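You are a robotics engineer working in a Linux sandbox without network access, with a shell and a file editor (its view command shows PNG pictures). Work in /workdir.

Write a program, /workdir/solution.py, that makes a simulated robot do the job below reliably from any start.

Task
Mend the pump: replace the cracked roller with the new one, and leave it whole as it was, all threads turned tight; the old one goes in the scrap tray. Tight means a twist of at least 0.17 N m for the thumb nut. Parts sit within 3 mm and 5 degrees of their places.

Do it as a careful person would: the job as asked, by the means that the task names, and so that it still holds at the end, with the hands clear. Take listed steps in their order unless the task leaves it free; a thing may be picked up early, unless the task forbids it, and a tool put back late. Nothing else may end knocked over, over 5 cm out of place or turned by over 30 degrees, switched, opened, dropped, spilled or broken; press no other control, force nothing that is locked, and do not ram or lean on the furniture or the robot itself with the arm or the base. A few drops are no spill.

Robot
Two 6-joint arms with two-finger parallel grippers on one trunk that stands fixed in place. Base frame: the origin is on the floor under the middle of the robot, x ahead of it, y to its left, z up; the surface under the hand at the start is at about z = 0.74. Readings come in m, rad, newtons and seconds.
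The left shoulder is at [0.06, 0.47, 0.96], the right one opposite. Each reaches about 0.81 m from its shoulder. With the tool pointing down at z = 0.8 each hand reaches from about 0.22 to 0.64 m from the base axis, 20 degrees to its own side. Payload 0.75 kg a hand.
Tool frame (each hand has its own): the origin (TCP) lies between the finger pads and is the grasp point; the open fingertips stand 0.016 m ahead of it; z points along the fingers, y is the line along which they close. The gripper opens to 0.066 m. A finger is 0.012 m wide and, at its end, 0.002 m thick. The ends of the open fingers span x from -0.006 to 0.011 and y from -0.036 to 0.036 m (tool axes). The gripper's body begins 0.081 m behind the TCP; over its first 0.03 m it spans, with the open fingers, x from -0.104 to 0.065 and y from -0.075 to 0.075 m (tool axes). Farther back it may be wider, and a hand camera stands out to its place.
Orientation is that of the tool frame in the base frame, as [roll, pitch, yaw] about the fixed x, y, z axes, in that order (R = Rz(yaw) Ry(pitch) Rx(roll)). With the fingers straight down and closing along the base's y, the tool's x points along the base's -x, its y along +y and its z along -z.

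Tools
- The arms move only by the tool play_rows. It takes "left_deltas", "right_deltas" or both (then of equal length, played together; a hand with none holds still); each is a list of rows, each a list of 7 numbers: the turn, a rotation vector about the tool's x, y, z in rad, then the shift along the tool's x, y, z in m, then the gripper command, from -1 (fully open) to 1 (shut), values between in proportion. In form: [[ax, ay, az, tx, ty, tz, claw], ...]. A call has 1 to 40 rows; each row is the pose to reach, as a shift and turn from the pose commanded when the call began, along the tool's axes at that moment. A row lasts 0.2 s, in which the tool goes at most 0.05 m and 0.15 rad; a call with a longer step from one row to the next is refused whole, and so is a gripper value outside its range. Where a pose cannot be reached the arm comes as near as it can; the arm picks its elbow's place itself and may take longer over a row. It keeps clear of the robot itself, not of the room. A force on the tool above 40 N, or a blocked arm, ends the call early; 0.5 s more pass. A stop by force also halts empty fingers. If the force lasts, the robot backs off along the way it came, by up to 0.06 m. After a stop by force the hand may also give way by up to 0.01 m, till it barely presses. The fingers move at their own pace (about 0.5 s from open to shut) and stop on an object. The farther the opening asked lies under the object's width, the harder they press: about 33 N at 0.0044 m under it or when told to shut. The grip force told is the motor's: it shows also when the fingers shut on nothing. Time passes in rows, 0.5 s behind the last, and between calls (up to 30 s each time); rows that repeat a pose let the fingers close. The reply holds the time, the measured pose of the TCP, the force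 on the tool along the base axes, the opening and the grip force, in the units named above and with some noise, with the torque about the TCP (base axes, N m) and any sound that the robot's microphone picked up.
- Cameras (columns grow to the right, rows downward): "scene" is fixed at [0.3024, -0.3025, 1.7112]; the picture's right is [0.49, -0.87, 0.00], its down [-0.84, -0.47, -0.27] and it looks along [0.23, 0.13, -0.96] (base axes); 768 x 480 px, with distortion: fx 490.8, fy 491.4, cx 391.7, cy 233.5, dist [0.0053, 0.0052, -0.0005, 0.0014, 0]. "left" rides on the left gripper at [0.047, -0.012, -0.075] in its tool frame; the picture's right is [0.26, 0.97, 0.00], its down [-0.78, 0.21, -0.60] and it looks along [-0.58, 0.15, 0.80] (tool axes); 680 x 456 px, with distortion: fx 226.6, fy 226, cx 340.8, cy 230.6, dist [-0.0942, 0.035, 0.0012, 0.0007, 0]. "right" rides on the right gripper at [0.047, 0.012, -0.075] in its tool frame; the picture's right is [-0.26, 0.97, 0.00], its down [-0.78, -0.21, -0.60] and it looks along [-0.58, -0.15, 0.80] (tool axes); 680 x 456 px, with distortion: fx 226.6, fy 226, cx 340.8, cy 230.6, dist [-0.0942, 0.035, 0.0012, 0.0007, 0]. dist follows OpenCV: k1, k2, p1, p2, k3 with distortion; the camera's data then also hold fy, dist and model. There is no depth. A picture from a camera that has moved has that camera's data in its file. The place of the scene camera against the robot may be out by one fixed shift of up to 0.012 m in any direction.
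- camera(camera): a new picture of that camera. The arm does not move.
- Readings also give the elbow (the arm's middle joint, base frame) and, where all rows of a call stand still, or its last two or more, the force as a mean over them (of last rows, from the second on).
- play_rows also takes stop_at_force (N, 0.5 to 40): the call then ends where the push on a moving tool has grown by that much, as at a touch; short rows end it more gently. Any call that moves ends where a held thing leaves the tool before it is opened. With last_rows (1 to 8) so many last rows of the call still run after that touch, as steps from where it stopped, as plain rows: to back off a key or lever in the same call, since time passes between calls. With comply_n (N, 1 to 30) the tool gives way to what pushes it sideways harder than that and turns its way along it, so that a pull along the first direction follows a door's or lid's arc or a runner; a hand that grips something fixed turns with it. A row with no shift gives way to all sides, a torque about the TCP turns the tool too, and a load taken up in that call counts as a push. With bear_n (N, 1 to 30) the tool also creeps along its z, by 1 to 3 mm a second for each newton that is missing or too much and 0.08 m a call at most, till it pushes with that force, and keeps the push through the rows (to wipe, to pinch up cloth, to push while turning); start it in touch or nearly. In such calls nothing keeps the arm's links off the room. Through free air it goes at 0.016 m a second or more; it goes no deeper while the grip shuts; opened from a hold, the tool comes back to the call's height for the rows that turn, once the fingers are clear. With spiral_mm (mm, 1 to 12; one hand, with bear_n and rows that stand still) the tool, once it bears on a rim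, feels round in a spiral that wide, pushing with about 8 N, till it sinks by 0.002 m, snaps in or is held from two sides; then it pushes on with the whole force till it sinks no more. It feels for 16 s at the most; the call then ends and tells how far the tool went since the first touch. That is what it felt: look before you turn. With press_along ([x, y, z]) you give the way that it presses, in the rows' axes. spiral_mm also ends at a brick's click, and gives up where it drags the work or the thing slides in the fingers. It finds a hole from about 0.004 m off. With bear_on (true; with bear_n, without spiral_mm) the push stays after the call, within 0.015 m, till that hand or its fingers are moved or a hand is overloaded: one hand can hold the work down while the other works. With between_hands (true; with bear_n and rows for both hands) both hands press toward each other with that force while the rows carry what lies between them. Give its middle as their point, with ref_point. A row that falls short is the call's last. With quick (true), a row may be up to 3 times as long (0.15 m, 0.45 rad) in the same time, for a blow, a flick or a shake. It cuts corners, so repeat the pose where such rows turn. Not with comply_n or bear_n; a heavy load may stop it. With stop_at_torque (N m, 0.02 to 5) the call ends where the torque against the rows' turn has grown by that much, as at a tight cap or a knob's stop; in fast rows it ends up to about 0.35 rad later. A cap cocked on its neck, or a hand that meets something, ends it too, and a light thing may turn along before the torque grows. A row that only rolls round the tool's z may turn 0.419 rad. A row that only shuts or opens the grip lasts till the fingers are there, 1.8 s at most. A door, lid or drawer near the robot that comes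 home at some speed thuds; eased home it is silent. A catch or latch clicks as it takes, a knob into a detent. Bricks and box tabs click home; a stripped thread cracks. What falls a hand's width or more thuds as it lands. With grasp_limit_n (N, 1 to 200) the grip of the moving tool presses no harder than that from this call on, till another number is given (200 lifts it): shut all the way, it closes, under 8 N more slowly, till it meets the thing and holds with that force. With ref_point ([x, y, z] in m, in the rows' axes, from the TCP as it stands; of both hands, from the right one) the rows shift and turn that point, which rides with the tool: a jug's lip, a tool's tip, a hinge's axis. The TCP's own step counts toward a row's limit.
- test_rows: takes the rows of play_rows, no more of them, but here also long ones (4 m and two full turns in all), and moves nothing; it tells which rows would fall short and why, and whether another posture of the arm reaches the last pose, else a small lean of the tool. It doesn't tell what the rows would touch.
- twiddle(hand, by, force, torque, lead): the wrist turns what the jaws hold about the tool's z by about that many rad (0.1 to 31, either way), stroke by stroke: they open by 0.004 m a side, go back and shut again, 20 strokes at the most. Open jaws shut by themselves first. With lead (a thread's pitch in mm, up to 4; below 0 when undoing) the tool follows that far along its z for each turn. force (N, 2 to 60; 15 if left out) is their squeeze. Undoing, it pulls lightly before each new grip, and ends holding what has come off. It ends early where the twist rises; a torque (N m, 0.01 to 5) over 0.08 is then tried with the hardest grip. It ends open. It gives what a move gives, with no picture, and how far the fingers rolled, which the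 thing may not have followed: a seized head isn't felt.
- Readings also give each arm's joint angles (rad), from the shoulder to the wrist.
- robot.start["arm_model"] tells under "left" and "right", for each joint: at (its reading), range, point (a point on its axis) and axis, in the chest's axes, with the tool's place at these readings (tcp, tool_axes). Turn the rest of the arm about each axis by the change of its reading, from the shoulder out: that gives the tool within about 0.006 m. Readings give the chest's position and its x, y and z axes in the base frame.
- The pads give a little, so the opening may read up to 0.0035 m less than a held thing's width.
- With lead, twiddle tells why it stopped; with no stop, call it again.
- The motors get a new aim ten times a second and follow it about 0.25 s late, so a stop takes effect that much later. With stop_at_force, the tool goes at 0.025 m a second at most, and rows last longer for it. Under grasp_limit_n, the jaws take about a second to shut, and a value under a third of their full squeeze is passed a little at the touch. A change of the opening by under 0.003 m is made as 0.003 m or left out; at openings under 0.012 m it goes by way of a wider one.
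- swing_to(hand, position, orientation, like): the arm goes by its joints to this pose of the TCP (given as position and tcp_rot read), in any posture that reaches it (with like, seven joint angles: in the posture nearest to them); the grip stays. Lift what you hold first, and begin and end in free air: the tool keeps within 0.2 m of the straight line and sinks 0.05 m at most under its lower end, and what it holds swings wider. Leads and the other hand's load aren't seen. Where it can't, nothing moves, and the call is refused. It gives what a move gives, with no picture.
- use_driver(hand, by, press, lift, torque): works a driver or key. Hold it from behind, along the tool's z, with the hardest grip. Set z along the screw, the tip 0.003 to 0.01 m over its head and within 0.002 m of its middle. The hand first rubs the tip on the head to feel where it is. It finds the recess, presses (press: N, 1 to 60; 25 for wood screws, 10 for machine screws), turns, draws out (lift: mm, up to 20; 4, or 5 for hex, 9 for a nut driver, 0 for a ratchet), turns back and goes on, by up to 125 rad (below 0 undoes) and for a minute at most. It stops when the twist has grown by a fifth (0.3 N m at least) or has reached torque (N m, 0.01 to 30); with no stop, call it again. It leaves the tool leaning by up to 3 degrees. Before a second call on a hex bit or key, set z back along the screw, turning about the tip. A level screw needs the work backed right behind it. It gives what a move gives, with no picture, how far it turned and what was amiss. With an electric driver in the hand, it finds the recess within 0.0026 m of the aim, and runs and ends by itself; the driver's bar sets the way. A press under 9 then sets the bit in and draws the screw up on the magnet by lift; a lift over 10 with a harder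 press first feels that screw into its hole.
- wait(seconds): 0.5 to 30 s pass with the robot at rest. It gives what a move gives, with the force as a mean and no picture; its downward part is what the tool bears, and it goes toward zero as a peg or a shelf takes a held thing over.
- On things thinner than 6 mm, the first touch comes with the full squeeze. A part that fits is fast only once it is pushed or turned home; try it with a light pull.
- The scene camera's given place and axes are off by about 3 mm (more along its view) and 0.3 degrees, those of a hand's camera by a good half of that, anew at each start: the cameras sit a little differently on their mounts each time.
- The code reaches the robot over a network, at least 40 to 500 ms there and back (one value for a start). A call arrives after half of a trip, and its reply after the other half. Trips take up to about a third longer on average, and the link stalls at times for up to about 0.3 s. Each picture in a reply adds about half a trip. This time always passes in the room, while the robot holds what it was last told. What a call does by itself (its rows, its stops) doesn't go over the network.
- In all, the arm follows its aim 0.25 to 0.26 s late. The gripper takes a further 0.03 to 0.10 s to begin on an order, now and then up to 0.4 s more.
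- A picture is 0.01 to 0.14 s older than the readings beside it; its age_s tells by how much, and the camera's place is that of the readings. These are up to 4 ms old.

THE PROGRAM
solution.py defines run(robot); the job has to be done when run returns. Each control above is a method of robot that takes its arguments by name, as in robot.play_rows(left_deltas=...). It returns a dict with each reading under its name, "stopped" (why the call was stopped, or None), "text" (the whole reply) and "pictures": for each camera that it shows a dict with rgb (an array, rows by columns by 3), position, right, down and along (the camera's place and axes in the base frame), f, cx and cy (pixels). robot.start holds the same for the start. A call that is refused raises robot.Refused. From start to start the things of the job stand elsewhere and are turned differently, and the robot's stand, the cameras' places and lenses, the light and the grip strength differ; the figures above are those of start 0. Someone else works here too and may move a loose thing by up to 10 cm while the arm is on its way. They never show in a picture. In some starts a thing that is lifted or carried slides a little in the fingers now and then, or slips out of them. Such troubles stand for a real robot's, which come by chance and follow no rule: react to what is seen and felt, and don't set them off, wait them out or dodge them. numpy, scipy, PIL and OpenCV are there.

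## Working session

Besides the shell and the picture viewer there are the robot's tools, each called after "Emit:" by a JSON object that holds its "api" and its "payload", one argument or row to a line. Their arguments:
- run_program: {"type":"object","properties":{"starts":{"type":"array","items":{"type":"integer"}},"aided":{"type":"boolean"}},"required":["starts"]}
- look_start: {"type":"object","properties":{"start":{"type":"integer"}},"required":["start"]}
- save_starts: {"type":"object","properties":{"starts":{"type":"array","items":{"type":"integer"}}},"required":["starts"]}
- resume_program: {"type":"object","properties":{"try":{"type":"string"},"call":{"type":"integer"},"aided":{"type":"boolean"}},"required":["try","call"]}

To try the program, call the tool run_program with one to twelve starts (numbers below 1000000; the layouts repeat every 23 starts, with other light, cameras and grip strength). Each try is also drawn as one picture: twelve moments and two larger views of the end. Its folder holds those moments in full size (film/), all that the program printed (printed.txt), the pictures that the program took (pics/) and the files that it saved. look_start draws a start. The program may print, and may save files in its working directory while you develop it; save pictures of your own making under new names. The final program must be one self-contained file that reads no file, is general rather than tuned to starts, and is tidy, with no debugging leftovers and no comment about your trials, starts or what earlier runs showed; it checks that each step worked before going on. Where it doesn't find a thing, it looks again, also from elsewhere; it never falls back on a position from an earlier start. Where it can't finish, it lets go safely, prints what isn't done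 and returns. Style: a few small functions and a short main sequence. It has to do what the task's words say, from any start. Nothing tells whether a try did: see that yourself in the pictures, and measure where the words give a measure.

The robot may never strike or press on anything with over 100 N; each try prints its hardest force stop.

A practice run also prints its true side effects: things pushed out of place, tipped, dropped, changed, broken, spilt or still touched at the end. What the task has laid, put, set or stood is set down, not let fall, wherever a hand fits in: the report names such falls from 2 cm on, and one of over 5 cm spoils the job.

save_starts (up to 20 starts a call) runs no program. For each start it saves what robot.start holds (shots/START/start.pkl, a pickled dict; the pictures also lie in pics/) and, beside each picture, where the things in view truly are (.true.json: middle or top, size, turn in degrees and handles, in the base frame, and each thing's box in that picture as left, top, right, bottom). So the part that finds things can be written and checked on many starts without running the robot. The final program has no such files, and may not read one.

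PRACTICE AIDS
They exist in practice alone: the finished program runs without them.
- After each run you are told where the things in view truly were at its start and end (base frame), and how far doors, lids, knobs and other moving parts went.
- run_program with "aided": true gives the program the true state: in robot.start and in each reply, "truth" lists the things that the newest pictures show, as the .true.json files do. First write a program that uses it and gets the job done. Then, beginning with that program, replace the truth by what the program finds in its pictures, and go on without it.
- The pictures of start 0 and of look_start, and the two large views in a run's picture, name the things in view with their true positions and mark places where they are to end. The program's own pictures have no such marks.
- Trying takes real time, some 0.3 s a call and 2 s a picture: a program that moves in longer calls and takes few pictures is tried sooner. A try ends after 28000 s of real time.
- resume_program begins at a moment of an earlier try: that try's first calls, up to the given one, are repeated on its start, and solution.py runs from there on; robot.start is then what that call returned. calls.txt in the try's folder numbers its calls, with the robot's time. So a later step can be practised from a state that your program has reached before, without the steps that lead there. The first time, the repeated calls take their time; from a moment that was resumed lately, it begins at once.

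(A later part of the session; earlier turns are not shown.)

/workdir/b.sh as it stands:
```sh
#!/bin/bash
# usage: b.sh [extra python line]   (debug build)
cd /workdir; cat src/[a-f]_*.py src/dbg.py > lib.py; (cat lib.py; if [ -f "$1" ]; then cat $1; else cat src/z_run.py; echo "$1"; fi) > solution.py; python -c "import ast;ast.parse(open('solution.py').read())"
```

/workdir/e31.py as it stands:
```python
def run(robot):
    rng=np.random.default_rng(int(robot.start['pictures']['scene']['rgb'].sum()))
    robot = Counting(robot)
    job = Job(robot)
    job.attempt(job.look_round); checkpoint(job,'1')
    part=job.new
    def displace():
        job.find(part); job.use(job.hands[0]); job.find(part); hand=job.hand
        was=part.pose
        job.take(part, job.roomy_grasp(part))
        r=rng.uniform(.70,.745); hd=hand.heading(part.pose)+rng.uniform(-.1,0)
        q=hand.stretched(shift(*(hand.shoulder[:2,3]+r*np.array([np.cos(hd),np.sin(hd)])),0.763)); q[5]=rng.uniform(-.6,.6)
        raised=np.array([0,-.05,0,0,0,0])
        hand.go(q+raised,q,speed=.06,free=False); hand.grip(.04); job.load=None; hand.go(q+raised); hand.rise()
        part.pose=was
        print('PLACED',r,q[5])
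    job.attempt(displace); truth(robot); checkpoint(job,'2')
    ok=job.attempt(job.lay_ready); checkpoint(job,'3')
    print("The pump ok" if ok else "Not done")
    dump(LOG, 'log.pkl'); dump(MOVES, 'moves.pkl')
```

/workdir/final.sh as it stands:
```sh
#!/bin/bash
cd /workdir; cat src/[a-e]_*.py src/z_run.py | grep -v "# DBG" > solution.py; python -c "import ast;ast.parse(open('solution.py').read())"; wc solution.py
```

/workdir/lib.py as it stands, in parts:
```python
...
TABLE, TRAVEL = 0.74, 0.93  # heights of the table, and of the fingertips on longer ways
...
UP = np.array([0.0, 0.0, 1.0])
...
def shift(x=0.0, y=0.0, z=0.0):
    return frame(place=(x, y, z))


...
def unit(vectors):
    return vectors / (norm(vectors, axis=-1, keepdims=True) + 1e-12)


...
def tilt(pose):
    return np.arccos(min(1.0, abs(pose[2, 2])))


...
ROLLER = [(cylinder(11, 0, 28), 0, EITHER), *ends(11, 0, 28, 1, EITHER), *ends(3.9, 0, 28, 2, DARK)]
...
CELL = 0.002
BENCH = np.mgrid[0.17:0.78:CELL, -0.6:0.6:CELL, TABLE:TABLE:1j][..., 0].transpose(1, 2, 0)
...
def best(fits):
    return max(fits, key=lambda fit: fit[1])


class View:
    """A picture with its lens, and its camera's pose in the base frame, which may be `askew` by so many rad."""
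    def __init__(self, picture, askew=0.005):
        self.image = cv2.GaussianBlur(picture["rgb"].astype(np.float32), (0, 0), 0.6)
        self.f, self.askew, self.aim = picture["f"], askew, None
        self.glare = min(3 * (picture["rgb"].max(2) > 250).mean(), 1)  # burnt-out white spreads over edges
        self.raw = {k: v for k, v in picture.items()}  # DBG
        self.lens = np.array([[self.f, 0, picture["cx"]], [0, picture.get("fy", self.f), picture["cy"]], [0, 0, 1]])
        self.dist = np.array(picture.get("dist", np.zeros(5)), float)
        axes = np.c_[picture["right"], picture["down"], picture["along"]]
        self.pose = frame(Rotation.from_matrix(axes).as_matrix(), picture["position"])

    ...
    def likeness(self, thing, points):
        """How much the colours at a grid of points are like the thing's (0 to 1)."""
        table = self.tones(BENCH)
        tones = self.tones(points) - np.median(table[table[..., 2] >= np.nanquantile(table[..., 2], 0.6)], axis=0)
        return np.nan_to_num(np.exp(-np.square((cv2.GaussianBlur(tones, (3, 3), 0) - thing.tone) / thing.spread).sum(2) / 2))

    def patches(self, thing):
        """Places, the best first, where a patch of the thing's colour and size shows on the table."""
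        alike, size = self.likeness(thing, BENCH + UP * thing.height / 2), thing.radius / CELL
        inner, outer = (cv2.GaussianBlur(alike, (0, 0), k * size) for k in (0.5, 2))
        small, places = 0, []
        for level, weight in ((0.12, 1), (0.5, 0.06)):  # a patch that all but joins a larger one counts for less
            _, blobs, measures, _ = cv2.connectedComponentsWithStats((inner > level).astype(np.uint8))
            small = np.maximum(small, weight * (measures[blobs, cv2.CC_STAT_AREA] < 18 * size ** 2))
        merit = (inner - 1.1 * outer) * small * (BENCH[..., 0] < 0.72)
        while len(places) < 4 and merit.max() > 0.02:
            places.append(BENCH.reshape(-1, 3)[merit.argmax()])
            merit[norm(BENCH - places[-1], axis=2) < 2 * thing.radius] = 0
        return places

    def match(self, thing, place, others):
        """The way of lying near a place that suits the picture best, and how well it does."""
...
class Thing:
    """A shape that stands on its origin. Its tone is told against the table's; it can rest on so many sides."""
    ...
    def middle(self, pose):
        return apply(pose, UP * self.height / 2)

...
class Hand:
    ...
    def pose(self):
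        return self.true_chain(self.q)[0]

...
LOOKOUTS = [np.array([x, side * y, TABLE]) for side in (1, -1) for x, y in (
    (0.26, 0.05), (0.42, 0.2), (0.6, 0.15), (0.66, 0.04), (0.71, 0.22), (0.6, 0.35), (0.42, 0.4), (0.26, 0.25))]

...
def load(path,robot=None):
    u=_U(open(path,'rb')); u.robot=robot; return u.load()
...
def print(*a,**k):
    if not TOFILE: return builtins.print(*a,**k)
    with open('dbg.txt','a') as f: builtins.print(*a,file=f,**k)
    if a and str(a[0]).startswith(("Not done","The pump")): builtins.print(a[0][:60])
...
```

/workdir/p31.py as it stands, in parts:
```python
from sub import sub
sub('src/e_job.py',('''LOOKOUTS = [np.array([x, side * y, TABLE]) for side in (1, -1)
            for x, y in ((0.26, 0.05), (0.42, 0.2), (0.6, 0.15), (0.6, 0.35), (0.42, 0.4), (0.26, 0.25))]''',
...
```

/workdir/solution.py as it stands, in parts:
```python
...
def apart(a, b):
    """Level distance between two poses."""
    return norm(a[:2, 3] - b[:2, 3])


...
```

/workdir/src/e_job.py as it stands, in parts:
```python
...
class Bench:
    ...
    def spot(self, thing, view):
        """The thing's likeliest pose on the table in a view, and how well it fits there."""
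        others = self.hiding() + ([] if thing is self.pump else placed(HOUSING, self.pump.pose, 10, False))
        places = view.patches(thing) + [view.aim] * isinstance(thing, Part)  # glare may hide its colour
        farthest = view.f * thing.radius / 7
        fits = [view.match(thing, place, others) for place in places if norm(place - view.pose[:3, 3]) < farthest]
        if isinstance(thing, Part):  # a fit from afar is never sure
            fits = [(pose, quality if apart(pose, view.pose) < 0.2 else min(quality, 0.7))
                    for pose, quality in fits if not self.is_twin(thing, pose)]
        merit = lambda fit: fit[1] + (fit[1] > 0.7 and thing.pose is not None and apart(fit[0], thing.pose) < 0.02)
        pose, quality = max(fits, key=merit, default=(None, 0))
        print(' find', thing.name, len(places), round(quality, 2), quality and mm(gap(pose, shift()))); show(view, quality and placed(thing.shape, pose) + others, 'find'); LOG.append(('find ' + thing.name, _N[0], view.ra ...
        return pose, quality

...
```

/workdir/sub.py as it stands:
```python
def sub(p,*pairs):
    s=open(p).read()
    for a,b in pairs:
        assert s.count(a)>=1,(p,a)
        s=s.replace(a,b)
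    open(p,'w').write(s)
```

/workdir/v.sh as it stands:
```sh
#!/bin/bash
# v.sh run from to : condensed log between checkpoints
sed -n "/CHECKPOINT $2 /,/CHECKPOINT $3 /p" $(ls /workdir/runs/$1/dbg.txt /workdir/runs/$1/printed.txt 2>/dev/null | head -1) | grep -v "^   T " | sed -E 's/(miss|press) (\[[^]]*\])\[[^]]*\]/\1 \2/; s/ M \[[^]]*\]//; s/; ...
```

```bash
cd /workdir && for s in 5005 5018 5028 5041 5051 5064; do echo "=== $s"; grep PLACED runs/061_start$s/dbg.txt; grep -o "T new roller[^;]*" runs/061_start$s/dbg.txt | uniq | tr '\n' ' '; ./v.sh 061_start$s 2 3 | awk '/^gripped/{print; exit} {print}' | grep -v "sight\|^trouble\|CHECKP" | cut -c1-150 | head -16; done
```

```text
=== 5005
PLACED 0.7176316041913341 0.5394466274408921
T new roller [0.621, 0.014, 0.751] -97.0 90 
 find new roller 5 0.91 [606.8 8.4 748.2][72.5 64. 64. ]
 find new roller 5 0.9 [606.6 8.6 749.8][72. 64.9 64.9]
 measure new roller [0.7 -2.7 -0.8][-0. 0.1 -1.3] 0.78
 measure new roller [0.2 0.1 -0.2][0. 0.2 -0.9] 0.74
nipped t 82.0 p [621.8 2.6 750.8] op 0.0205 F [-5.6 4.7 0.4] gf 32.8
drawn t 86.1 p [577.3 39.5 752.9] op 0.0205 F [7.7 -6.7 -1.9] gf 32.8
 find new roller 5 0.82 [570.7 49.9 748.9][82.9 41.4 41.4]
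 measure new roller [-0.2 -2.6 -0.1][-0. -0. -0.8] 0.8 [-0.7 -2.9 -0.8] [1.1 0.2 -1.4] [1.1 0.2 -23.4] [2.2 -1.1 2.3] [-0.1 -0.5 1.9]
gripped t 105.6 p [581.1 39.8 749.3] op 0.0205 F [-4.7 3.6 0.8] gf 32.9
=== 5018
PLACED 0.7005159465102789 -0.4257274063107839
T new roller [0.641, 0.074, 0.751] -146.0 90 T new roller [0.434, 0.073, 0.754] -145.0 0 
 find new roller 4 0.92 [646.2 81.9 749.9][87. 27. 27.]
 find new roller 3 0.87 [645.8 82.9 750.6][87. 27.2 27.2]
 measure new roller [-0.1 1.2 0.9][-0. -0. -0.] 0.86
 measure new roller [0.4 -0.2 0.2][-0. -0. 0.2] 0.87
nipped t 76.1 p [656.1 71.2 755.2] op 0.0207 F [-2.9 1.4 0. ] gf 33.1
drawn t 80.1 p [611.6 101.1 763. ] op 0.0206 F [12.2 -8.2 0.1] gf 32.9
 find new roller 5 0.98 [598. 109. 755.2][81.2 46. 46. ]
 measure new roller [-0.5 1.6 3.5][-0. -0.1 -1.2] 0.75 [-0.7 2.8 -2.4] [-0.7 2.8 -24.4] [1.1 -1.3 2. ] [-0.7 1.8 -1. ] [1.8 -1.3 0.6] [0.2 -0.2 0.2]
gripped t 101.1 p [608.2 103.3 759.7] op 0.0206 F [-6.2 5.5 0. ] gf 33.0
=== 5028
PLACED 0.7300468448060204 0.34380798364486687
T new roller [0.657, 0.008, 0.751] 71.0 90 T new roller [0.672, 0.007, 0.751] -71.0 90 
 find new roller 5 0.24 [577.7 82.1 750.3][18.6 117.6 117.6]
 find new roller 5 0.89 [638.2 2.6 749.6][77. 55.6 55.6]
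 find new roller 3 0.94 [637.7 2.7 750.1][76.9 55.8 55.9]
 measure new roller [1.2 -2.4 -1.4][0. 0. -0.8] 0.76
 measure new roller [0. -0.2 -0.3][0. 0. 0.3] 0.79
nipped t 93.8 p [644.6 1.4 755.3] op 0.0 F [-3. 0.4 -1.9] gf 25.3
Trouble: the new roller is out of reach.
 find new roller 3 0.91 [653. -7.1 750. ][59.4 82.8 82.8]
 find new roller 5 0.94 [652.2 -7.3 750.7][59.6 82.6 82.6]
 measure new roller [-0.3 -1.8 -1.9][-0.1 0.3 0.3] 0.71
 measure new roller [0.3 -0. 0.2][-0. 0.1 0.1] 0.7
nipped t 133.1 p [649.7 6.4 758. ] op 0.0 F [-11.5 9.9 0.5] gf 25.8
Trouble: the new roller is out of reach.
 find new roller 2 0.91 [652.6 -6.6 750.4][59.5 82.7 82.7]
 find new roller 2 0.91 [652.2 -6.6 750.4][59.7 82.4 82.4]
=== 5041
PLACED 0.7027309332479188 -0.49027289337239793
T new roller [0.635, 0.07, 0.751] -149.0 90 
 find new roller 5 0.79 [628.8 73.3 750.5][87.6 24.1 24.1]
 find new roller 4 0.92 [629.3 73. 750.9][87.7 23.7 23.7]
 measure new roller [0.3 2.7 2.2][-0. -0. 0.9] 0.84
 measure new roller [-0.5 -0.1 -1.1][0. 0. -0.1] 0.81
nipped t 90.9 p [636.9 63.7 749.1] op 0.0204 F [-1.8 0.6 0.4] gf 32.6
drawn t 95.0 p [589.9 96.4 755.4] op 0.0204 F [9.1 -6.2 -1.3] gf 33.2
 find new roller 5 0.93 [573.6 77.7 751.5][81.4 45.4 45.4]
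 measure new roller [0.6 2.2 -0. ][-0.1 -0.2 -0.3] 0.84 [0.9 2.4 -4.8] [0.9 2.4 -26.8] [1.1 -0.9 2.3] [0.4 -0.1 2. ]
gripped t 113.8 p [584.5 72.4 750.6] op 0.0207 F [-5.7 4.1 0. ] gf 33.0
=== 5051
PLACED 0.7000065823036017 0.18649375194515883
T new roller [0.647, 0.134, 0.751] 1.0 90 T new roller [0.661, 0.086, 0.751] -159.0 90 
 find new roller 1 0.34 [647.6 114.7 751.5][19. 117.4 117.4]
 find new roller 1 0.22 [587.5 139.4 750.8][16.7 118.7 118.7]
 find new roller 1 0.44 [659.5 64. 750.8][89.9 5.5 5.5]
 find new roller 1 0.0 0.0
 find new roller 2 0.24 [663.7 -14.4 753.9][89.1 14.8 14.8]
 find new roller 5 0.41 [587.5 603. 750.4][90. 0. 0.]
 find new roller 5 0.03 [255.8 39.4 751. ][29.2 110.7 110.7]
 find new roller 5 0.03 [411.6 193.6 750.8][40.2 102.2 102.2]
 find new roller 5 0.0 0.0
 find new roller 4 0.03 [414.2 386. 750.9][41.7 100.9 100.9]
 find new roller 5 0.03 [242.7 249.2 751.1][52.1 91. 91. ]
 find new roller 5 0.0 0.0
 find new roller 5 0.56 [504.7 -322.3 750.7][90. 2.2 2.2]
 find new roller 3 0.61 [502.2 -320.8 750. ][90. 2.3 2.3]
 find new roller 2 0.04 [585. -154.4 740.1][-0. 0. 150.]
=== 5064
PLACED 0.7206679830522327 -0.2895749681723025
T new roller [0.667, 0.063, 0.751] -137.0 90 
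 find new roller 4 0.84 [651. 57.9 750.4][85.6 32.7 32.7]
 find new roller 3 0.89 [652.9 59.7 750.4][85.9 31.6 31.6]
 measure new roller [3. 5.8 1.2][-0.2 0.3 -0. ] 0.67
 measure new roller [-0.8 -0.2 0.1][-0.1 -0.1 0.5] 0.8
nipped t 110.7 p [666.1 53.8 753.5] op 0.0207 F [3.2 -2.9 0.1] gf 33.3
drawn t 114.9 p [617.2 85.3 757.1] op 0.0207 F [3.7 -2.7 -2.8] gf 32.9
 find new roller 5 0.85 [607.3 89.3 751.1][82. 43.8 43.8]
 measure new roller [2.2 3.6 0.6][0.7 -1. 0.2] 0.71 [1.7 3.3 -4. ] [0.5 -0.7 -3.5] [0.5 -0.7 -25.5] [0.5 -0.4 1.7]
gripped t 133.8 p [620.6 85.9 751.5] op 0.0207 F [11.5 -7.1 -0.3] gf 33.1
```

```bash
cd /workdir && ./v.sh 061_start5051 2 3 | awk '/^gripped/{print; exit} {print}' | grep -v "sight\|^trouble\|CHECKP" | cut -c1-120 | tail -n +17; cat > t_l.py <<'EOF'
from lib import *
L=load('runs/061_start5051/log.pkl')
print([(l[0],l[1]) for l in L][:14])
EOF
python t_l.py
```

```text
 find new roller 1 0.66 [720.4 -198.9 751.5][89.9 4.8 4.8]
 find new roller 1 0.71 [732.2 -197.7 752. ][90. -1.8 -1.8]
 find new roller 2 0.59 [732.2 -197.6 752.1][90. -1.5 -1.5]
 find new roller 1 0.58 [727.2 -195.7 751.5][89.1 14.9 14.9]
 find new roller 2 0.07 [597.4 -150.4 751.2][68.8 70. 70. ]
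 find new roller 1 0.33 [669.4 -26.9 754.2][89.8 7.6 7.6]
 find new roller 1 0.68 [720.3 -199. 751.2][89.9 5. 5. ]
 find new roller 1 0.71 [732. -197.3 751.6][90. -1.6 -1.6]
 measure new roller [-0.5 0.7 0.8][-0.1 0. 0.9] 0.47
Trouble: the new roller is not where it should be.
 find new roller 2 0.52 [747.1 -207.6 740. ][0. -0. 44.9]
 find new roller 1 0.61 [744.4 -191.6 752.3][89.7 9.1 9.1]
 find new roller 3 0.09 [597.2 -149.7 750.7][69.7 68.7 68.7]
 find new roller 1 0.31 [674.4 -27.8 754.1][89.7 8.6 8.6]
 find new roller 1 0.33 [722.3 -213.6 741.9][-0. 0. 0.1]
 find new roller 5 0.0 0.0
 find new roller 5 0.1 [441.7 29.6 751.3][74.7 60. 60. ]
 find new roller 5 0.39 [589.5 603.5 751.2][90. -0.3 -0.3]
 find new roller 1 0.89 [651.1 99.2 749.5][88.9 16.2 16.2]
 find new roller 1 0.95 [651.8 97.8 748.6][88.9 16.5 16.5]
 measure new roller [0.4 -1.6 0.2][-0.1 -0.1 -0.3] 0.84
 measure new roller [-0.1 -0.3 -0.3][0. 0. 0.2] 0.77
nipped t 300.6 p [658.6 81. 752. ] op 0.0208 F [-15.2 10.2 1.8] gf 31.2
drawn t 304.8 p [607.9 112.8 751.3] op 0.0208 F [9.8 -7.2 -0.9] gf 30.7
 find new roller 4 0.93 [602.2 120.7 748.9][81. 46.6 46.6]
 measure new roller [0.4 -1.9 0.1][-0. -0.1 -0.2] 0.77 [1.2 -1.1 -4.4] [1.2 -1.1 -26.4] [0.3 -0.3 2.6] [1.9 -0.9 0.3] [-
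gripped t 329.0 p [614.3 111.8 749.9] op 0.0205 F [-7. 3.2 1.3] gf 32.6
[('find pump', 3), ('find scrap tray', 4), ('find spares board', 5), ('find new roller', 6), ('find new roller', 7), ('new roller', 8), ('find new roller', 9), ('find new roller', 10), ('new roller', 11), ('new roller', 12), ('find new roller', 13), ('find new roller', 14), ('find new roller', 15), ('find new roller', 16)]
```

```bash
cd /workdir && cat > t_l.py <<'EOF'
from lib import *
import glob
L=load('runs/061_start5051/log.pkl')
sel=[]
for l in L:
    if l[5] is not None and l[0].startswith('find new'):
        p=l[5][:3,3]*1e3
        if any(norm(p[:2]-t)<.2 for t in ([647.6,114.7],[587.5,139.4],[659.5,64.0],[732.0,-197.3])): sel.append(l[1])
print(sel)
ims=[cv2.imread(glob.glob(f'runs/061_start5051/d{n:03d}*')[0])[60:560,300:1060] for n in sel[:4]]
cv2.imwrite('/tmp/m.jpg',np.vstack([np.hstack(ims[:2]),np.hstack(ims[2:])]))
EOF
python t_l.py
```

```text
[13, 14, 15, 35]
```

View /tmp/m.jpg

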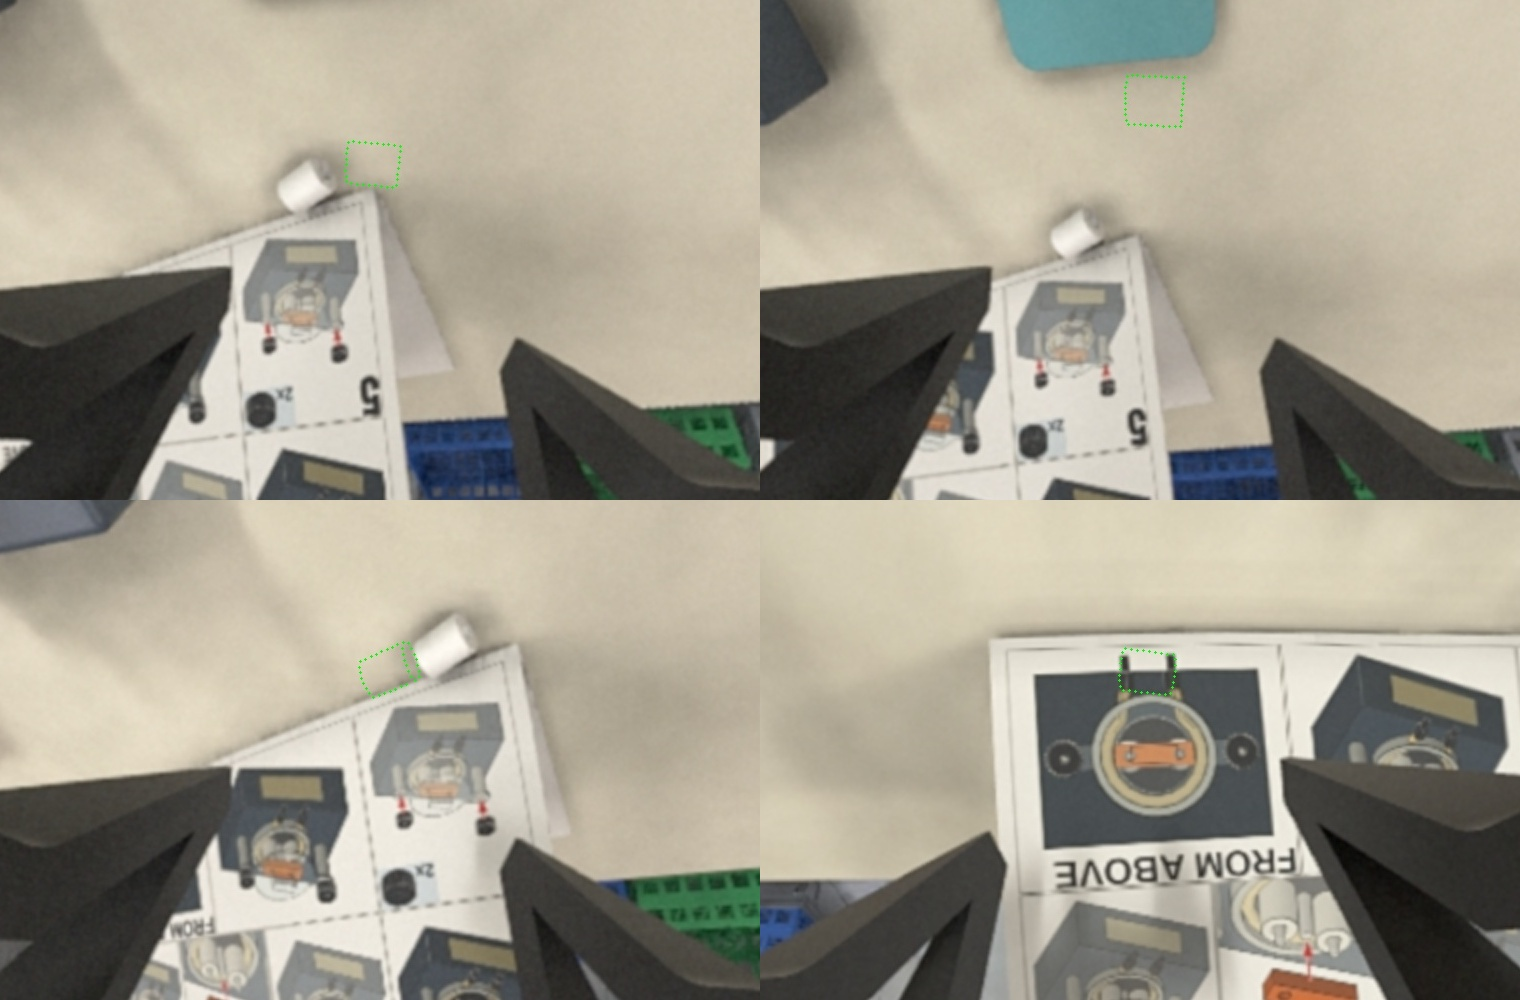

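```bash
cd /workdir && nproc; ls runs/*/log.pkl | cut -c6-8 | uniq -c | tr '\n' ' '; python3 - <<'EOF'
import re,glob,collections
Q=collections.defaultdict(list)
for d in sorted(glob.glob('runs/0[4-6]*/dbg.txt')):
    if d[5:8]<'046': continue
    for l in open(d):
        if m:=re.match(r' find (new roller|cracked roller|thumb nut|bridge|cover) \d (\S+) \[ *(\S+) +(\S+)',l):
            Q[m[1]].append((float(m[2]),d[5:8]+'_'+d[14:-8],m[3],m[4]))
for k,v in Q.items():
    import numpy as np
    print(k,len(v),np.histogram([a[0] for a in v],[0,.45,.55,.6,.65,.701,.75,.8,.85,.9,1.01])[0])
    print('   ',[a for a in v if .7<a[0]<.79])
EOF
```

```text
2
      1 003       2 004       1 005       3 006       1 007       1 013       1 015       1 022       1 023       1 025       2 026       2 028       2 031       3 039       2 041       1 057       1 059       1 060       6 061 new roller 293 [ 27   3  12   9   9   6   9   8  24 186]
    [(0.76, '046_2304', '661.4', '30.3'), (0.77, '050_3683', '611.6', '256.7'), (0.73, '052_4398', '290.6', '25.5'), (0.71, '053_4398', '289.', '25.7'), (0.78, '053_4398', '292.5', '31.4'), (0.78, '054_4398', '289.4', '29.'), (0.77, '054_4476', '582.3', '108.9'), (0.73, '060_4834', '676.5', '597.8'), (0.73, '060_4834', '678.6', '597.6'), (0.71, '061_5051', '732.2', '-197.7'), (0.71, '061_5051', '732.', '-197.3')]
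cover 160 [80 18  2  3  4  0  2  1  9 41]
    [(0.78, '047_3462', '246.5', '156.9')]
cracked roller 51 [ 1  0  0  0  0  0  0  0  0 50]
    []
bridge 45 [ 0  0  0  0  0  0  1  0  6 38]
    [(0.75, '054_4481', '573.6', '-425.7')]
thumb nut 135 [16  4  9  2 10  1  0  1  0 92]
    [(0.74, '054_4470', '708.', '109.9')]
```

```bash
cd /workdir && cat > t_p.py <<'EOF'
from lib import *
import glob
new=Thing("new roller", ROLLER, (-0.03, 0.09, 0), 2)
tiles=[]
for run,tp,ns in (('061_start5051',(.655,.087),(13,14,15,17)),('060_start4834',(.672,.014),range(6,45))):
  for l in load(f'runs/{run}/log.pkl'):
    if l[1] in ns and l[0].startswith('find new'):
        v=View(l[2]); v.pose=l[3]
        if norm(v.pose[:2,3]-tp)>.24: continue
        alike, size = v.likeness(new, BENCH + UP * new.height / 2), new.radius / CELL
        inner, outer = (cv2.GaussianBlur(alike, (0, 0), k * size) for k in (0.5, 2))
        m=(inner-1.1*outer)*(BENCH[...,0]<.72); out=[]
        for k in range(7):
            p=BENCH.reshape(-1,3)[m.argmax()]; out.append(f"{m.max():.2f}@{p[0]*1e3:.0f},{p[1]*1e3:.0f}"+'*'*int(norm(p[:2]-tp)<.014))
            m[norm(BENCH-p,axis=2)<.022]=0
        print(run[-4:],l[1],*out)
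        tiles.append((alike[175:305,260:410]*255).astype(np.uint8))
cv2.imwrite('/tmp/m.jpg',cv2.resize(np.hstack(tiles[:9]),None,fx=1.3,fy=1.3))
EOF
python t_p.py
```

```text
5051 13 0.47@688,14 0.45@688,-16 0.43@680,114 0.41@680,70 0.40@682,36 0.38@688,-40 0.34@702,112
5051 14 0.46@686,18 0.42@678,114 0.40@680,70 0.38@704,4 0.37@680,40 0.34@700,112 0.32@684,92
5051 15 0.50@696,-84 0.46@696,-62 0.43@682,112 0.41@680,66 0.40@716,116 0.39@684,32 0.36@694,-40
4834 20 0.34@688,102 0.31@714,-8 0.30@692,66 0.30@690,124 0.27@702,12 0.25@704,142 0.22@662,18*
4834 43 0.32@698,10 0.31@690,120 0.30@688,80 0.27@714,144 0.24@696,36 0.24@692,142 0.20@690,58
4834 44 0.35@694,122 0.32@702,8 0.30@706,-14 0.29@702,144 0.29@700,38 0.29@692,76 0.28@690,100
```

View /tmp/m.jpg

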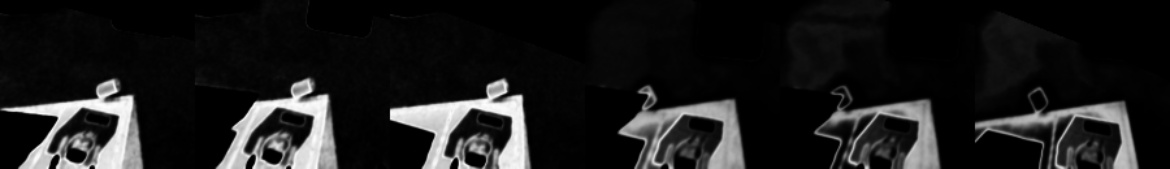

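```bash
cd /workdir && cp lib.py lib_old.py && cat > p32.py <<'EOF'
from sub import sub
sub('src/e_job.py',('(0.71, 0.22)','(0.66, 0.24)'))
sub('src/c_vision.py',('''        merit = (inner - 1.1 * outer) * small * (BENCH[..., 0] < 0.72)
''','''        bump = (inner - 1.1 * outer) * (abs(BENCH[..., :2]) < [0.72, 0.56]).all(2)
        merit = bump * small
'''),('''            merit[norm(BENCH - places[-1], axis=2) < 2 * thing.radius] = 0
''','''            merit[norm(BENCH - places[-1], axis=2) < 2 * thing.radius] = 0
        if self.aim is not None:  # it may also be the foremost part of a larger patch
            places += list(BENCH[(bump > 0.13) & (small == 0) & (norm(BENCH - self.aim, axis=2) < 0.11)][:1] + [0.004, 0, 0])
'''))
EOF
python p32.py; ./b.sh e31.py
cat > t_q.py <<'EOF'
import lib,lib_old,glob,sys
from lib import *
lib.show=lib_old.show=lambda *a,**k:None
lib.print=lib_old.print=lambda *a,**k:None
class R: last={}
for run in sys.argv[1:]:
  job,_=load(f'runs/{run}/ck_1.pkl'); out=[]
  for l in load(f'runs/{run}/log.pkl'):
    if l[0].startswith('find new'):
        tips=l[3]@inv(job.hands[0 if l[2]['position'][1]>0 else 1].mount)
        if tips[0,3]<.5: continue
        res=[]
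        for M in (lib_old,lib):
            v=M.View(l[2]); v.pose=l[3]; v.aim=np.r_[tips[:2,3]+unit(tips[:2,2])*.04*(tilt(tips)>.25),TABLE]
            fits=[v.match(job.new,p,l[6]) for p in v.patches(job.new) if norm(p-v.pose[:3,3])<.35]
            res.append(best(fits) if fits else (shift(),0))
        if max(r[1] for r in res)>.5 and abs(res[0][1]-res[1][1])>.01: out.append(f"{l[1]}: "+' -> '.join(f"{q:.2f}@{job.new.middle(p)[0]*1e3:.0f},{job.new.middle(p)[1]*1e3:.0f}" for p,q in res))
  print(run,'; '.join(out))
EOF
python t_q.py 059_start4834 060_start4834 061_start5005 061_start5018 061_start5028 061_start5041 061_start5051 061_start5064
```

```text
059_start4834 11: 0.65@680,584 -> 0.00@0,0; 12: 0.61@706,589 -> 0.00@0,0; 13: 0.55@633,588 -> 0.00@0,0; 14: 0.59@690,587 -> 0.00@0,0; 18: 0.00@0,0 -> 0.83@672,15; 21: 0.00@0,0 -> 0.82@672,14; 22: 0.00@0,0 -> 0.91@671,15
060_start4834 9: 0.73@676,584 -> 0.00@0,0; 10: 0.56@707,587 -> 0.00@0,0; 11: 0.56@713,588 -> 0.00@0,0; 14: 0.58@711,587 -> 0.00@0,0; 15: 0.56@713,587 -> 0.00@0,0; 16: 0.64@680,584 -> 0.00@0,0; 17: 0.58@706,587 -> 0.00@0,0; 20: 0.00@0,0 -> 0.58@688,134; 33: 0.73@678,584 -> 0.00@0,0; 34: 0.61@704,588 -> 0.00@0,0; 35: 0.53@713,587 -> 0.00@0,0; 37: 0.62@713,587 -> 0.00@0,0; 38: 0.53@715,588 -> 0.00@0,0; 39: 0.65@678,584 -> 0.00@0,0; 40: 0.55@707,587 -> 0.00@0,0; 44: 0.00@0,0 -> 0.53@693,119
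061_start5005 
061_start5018 
061_start5028 10: 0.00@0,0 -> 0.90@651,-1; 15: 0.00@0,0 -> 0.91@666,-2; 16: 0.00@0,0 -> 0.94@666,-3; 19: 0.00@0,0 -> 0.91@666,-2; 20: 0.00@0,0 -> 0.91@666,-2; 23: 0.00@0,0 -> 0.85@666,-2; 24: 0.00@0,0 -> 0.91@666,-2; 27: 0.00@0,0 -> 0.85@665,-2; 28: 0.00@0,0 -> 0.94@666,-2
061_start5041 
061_start5051 13: 0.00@0,0 -> 0.89@656,86; 14: 0.00@0,0 -> 0.90@656,85; 15: 0.00@0,0 -> 0.97@657,85; 17: 0.00@0,0 -> 0.57@693,24; 28: 0.00@0,0 -> 0.51@711,-116; 33: 0.00@0,0 -> 0.55@698,31; 40: 0.00@0,0 -> 0.64@699,29; 45: 0.00@0,0 -> 0.89@656,86; 46: 0.00@0,0 -> 0.95@657,85
061_start5064 
```

```bash
cd /workdir && cat > p33.py <<'EOF'
from sub import sub
sub('src/e_job.py',('''        if isinstance(thing, Part):  # a fit from afar is never sure
            fits = [(pose, quality if apart(pose, view.pose) < 0.2 else min(quality, 0.7))
''','''        if isinstance(thing, Part):  # a fit from afar is never sure, and at the back the leaflet's drawings may deceive
            fits = [(pose, quality - 0.05 * (pose[0, 3] > 0.67) if apart(pose, view.pose) < 0.2 else min(quality, 0.7))
'''))
EOF
python p33.py; ./b.sh ""; ./final.sh; python -m pyflakes solution.py 2>&1 | head; diff final_v055.py solution.py; awk 'length>130' solution.py | wc -l; cp solution.py final_v062.py; rm -rf src_v062; cp -r src src_v062; python3 -c "print([(s,s%23) for s in range(5290,5313)])"
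```

```text
 1279  7907 64208 solution.py
python3.13: No module named pyflakes
328c328,329
<         merit = (inner - 1.1 * outer) * small * (BENCH[..., 0] < 0.72)
---
>         bump = (inner - 1.1 * outer) * (abs(BENCH[..., :2]) < [0.72, 0.56]).all(2)
>         merit = bump * small
331a333,334
>         if self.aim is not None:  # it may also be the foremost part of a larger patch
>             places += list(BENCH[(bump > 0.13) & (small == 0) & (norm(BENCH - self.aim, axis=2) < 0.11)][:1] + [0.004, 0, 0])
457a461,469
>     def stretched(self, pose):
>         """Joint angles, with the shoulder at its lowest, that bring the fingertips as near to a far place as they go."""
>         for wrist in np.arange(1, 0.15, -0.02):
>             q = np.array([self.q[0], self.limits[1, 1], 0.8, 0, wrist, 0])
>             q = self.solve(self.true_chain, pose, q, [1, 0, 1, 0, 0, 0], [1, 1, 1, 0, 0, 0])
>             if apart(self.shoulder, self.true_chain(q)[0]) > apart(self.shoulder, pose) + 0.002:
>                 break
>         return q
> 
635,636c647,648
< LOOKOUTS = [np.array([x, side * y, TABLE]) for side in (1, -1)
<             for x, y in ((0.26, 0.05), (0.42, 0.2), (0.6, 0.15), (0.6, 0.35), (0.42, 0.4), (0.26, 0.25))]
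---
> LOOKOUTS = [np.array([x, side * y, TABLE]) for side in (1, -1) for x, y in (
>     (0.26, 0.05), (0.42, 0.2), (0.6, 0.15), (0.66, 0.04), (0.66, 0.24), (0.6, 0.35), (0.42, 0.4), (0.26, 0.25))]
774c786,787
<         for place in overview.patches(thing) + LOOKOUTS:
---
>         remote = lambda place: thing.pose is None or apart(shift(*place), thing.pose) > 0.2
>         for place in sorted(overview.patches(thing) + LOOKOUTS, key=remote):
783,784c796,797
<         if isinstance(thing, Part):  # a fit from afar is never sure
<             fits = [(pose, quality if apart(pose, view.pose) < 0.2 else min(quality, 0.7))
---
>         if isinstance(thing, Part):  # a fit from afar is never sure, and at the back the leaflet's drawings may deceive
>             fits = [(pose, quality - 0.05 * (pose[0, 3] > 0.67) if apart(pose, view.pose) < 0.2 else min(quality, 0.7))
952a966,983
>     def draw_near(self, part):
>         """Move a part in from the very end of the arm's reach. The fingers turn it square as they shut."""
>         hand, raised = self.hand, np.array([0, -0.05, 0, 0, 0, 0])
>         over = lambda: hand.stretched(shift(*part.middle(part.pose) + UP * 0.004)) + raised
>         for _ in range(2):
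>             hand.go(over())
>             part.pose = self.measure(part, hand.look(), part.pose)
>         hand.width, back = part.span(inv(part.pose) @ hand.pose), shift(*-0.06 * unit(hand.pose[:2, 2]))
>         hand.go(over(), over() - raised, speed=0.04, free=False)
>         hand.grip(0)
>         if hand.opening < EMPTY:
>             raise Trouble(f"the {part.name} is out of reach")
>         near = hand.solve(hand.true_chain, back @ hand.pose, hand.q, [0, 1, 1, 0, 0, 0], [1, 1, 1, 0, 0, 0])
>         hand.go(hand.q + raised / 4, near + raised / 4, near, speed=0.04, free=False)
>         hand.grip(OPEN)
>         hand.go(near + raised)
>         part.pose = back @ part.pose
> 
962a994,996
>             if apart(self.hand.shoulder, shift(*part.middle(part.pose))) > 0.695:
>                 self.draw_near(part)
>                 continue
0
[(5290, 0), (5291, 1), (5292, 2), (5293, 3), (5294, 4), (5295, 5), (5296, 6), (5297, 7), (5298, 8), (5299, 9), (5300, 10), (5301, 11), (5302, 12), (5303, 13), (5304, 14), (5305, 15), (5306, 16), (5307, 17), (5308, 18), (5309, 19), (5310, 20), (5311, 21), (5312, 22)]
```

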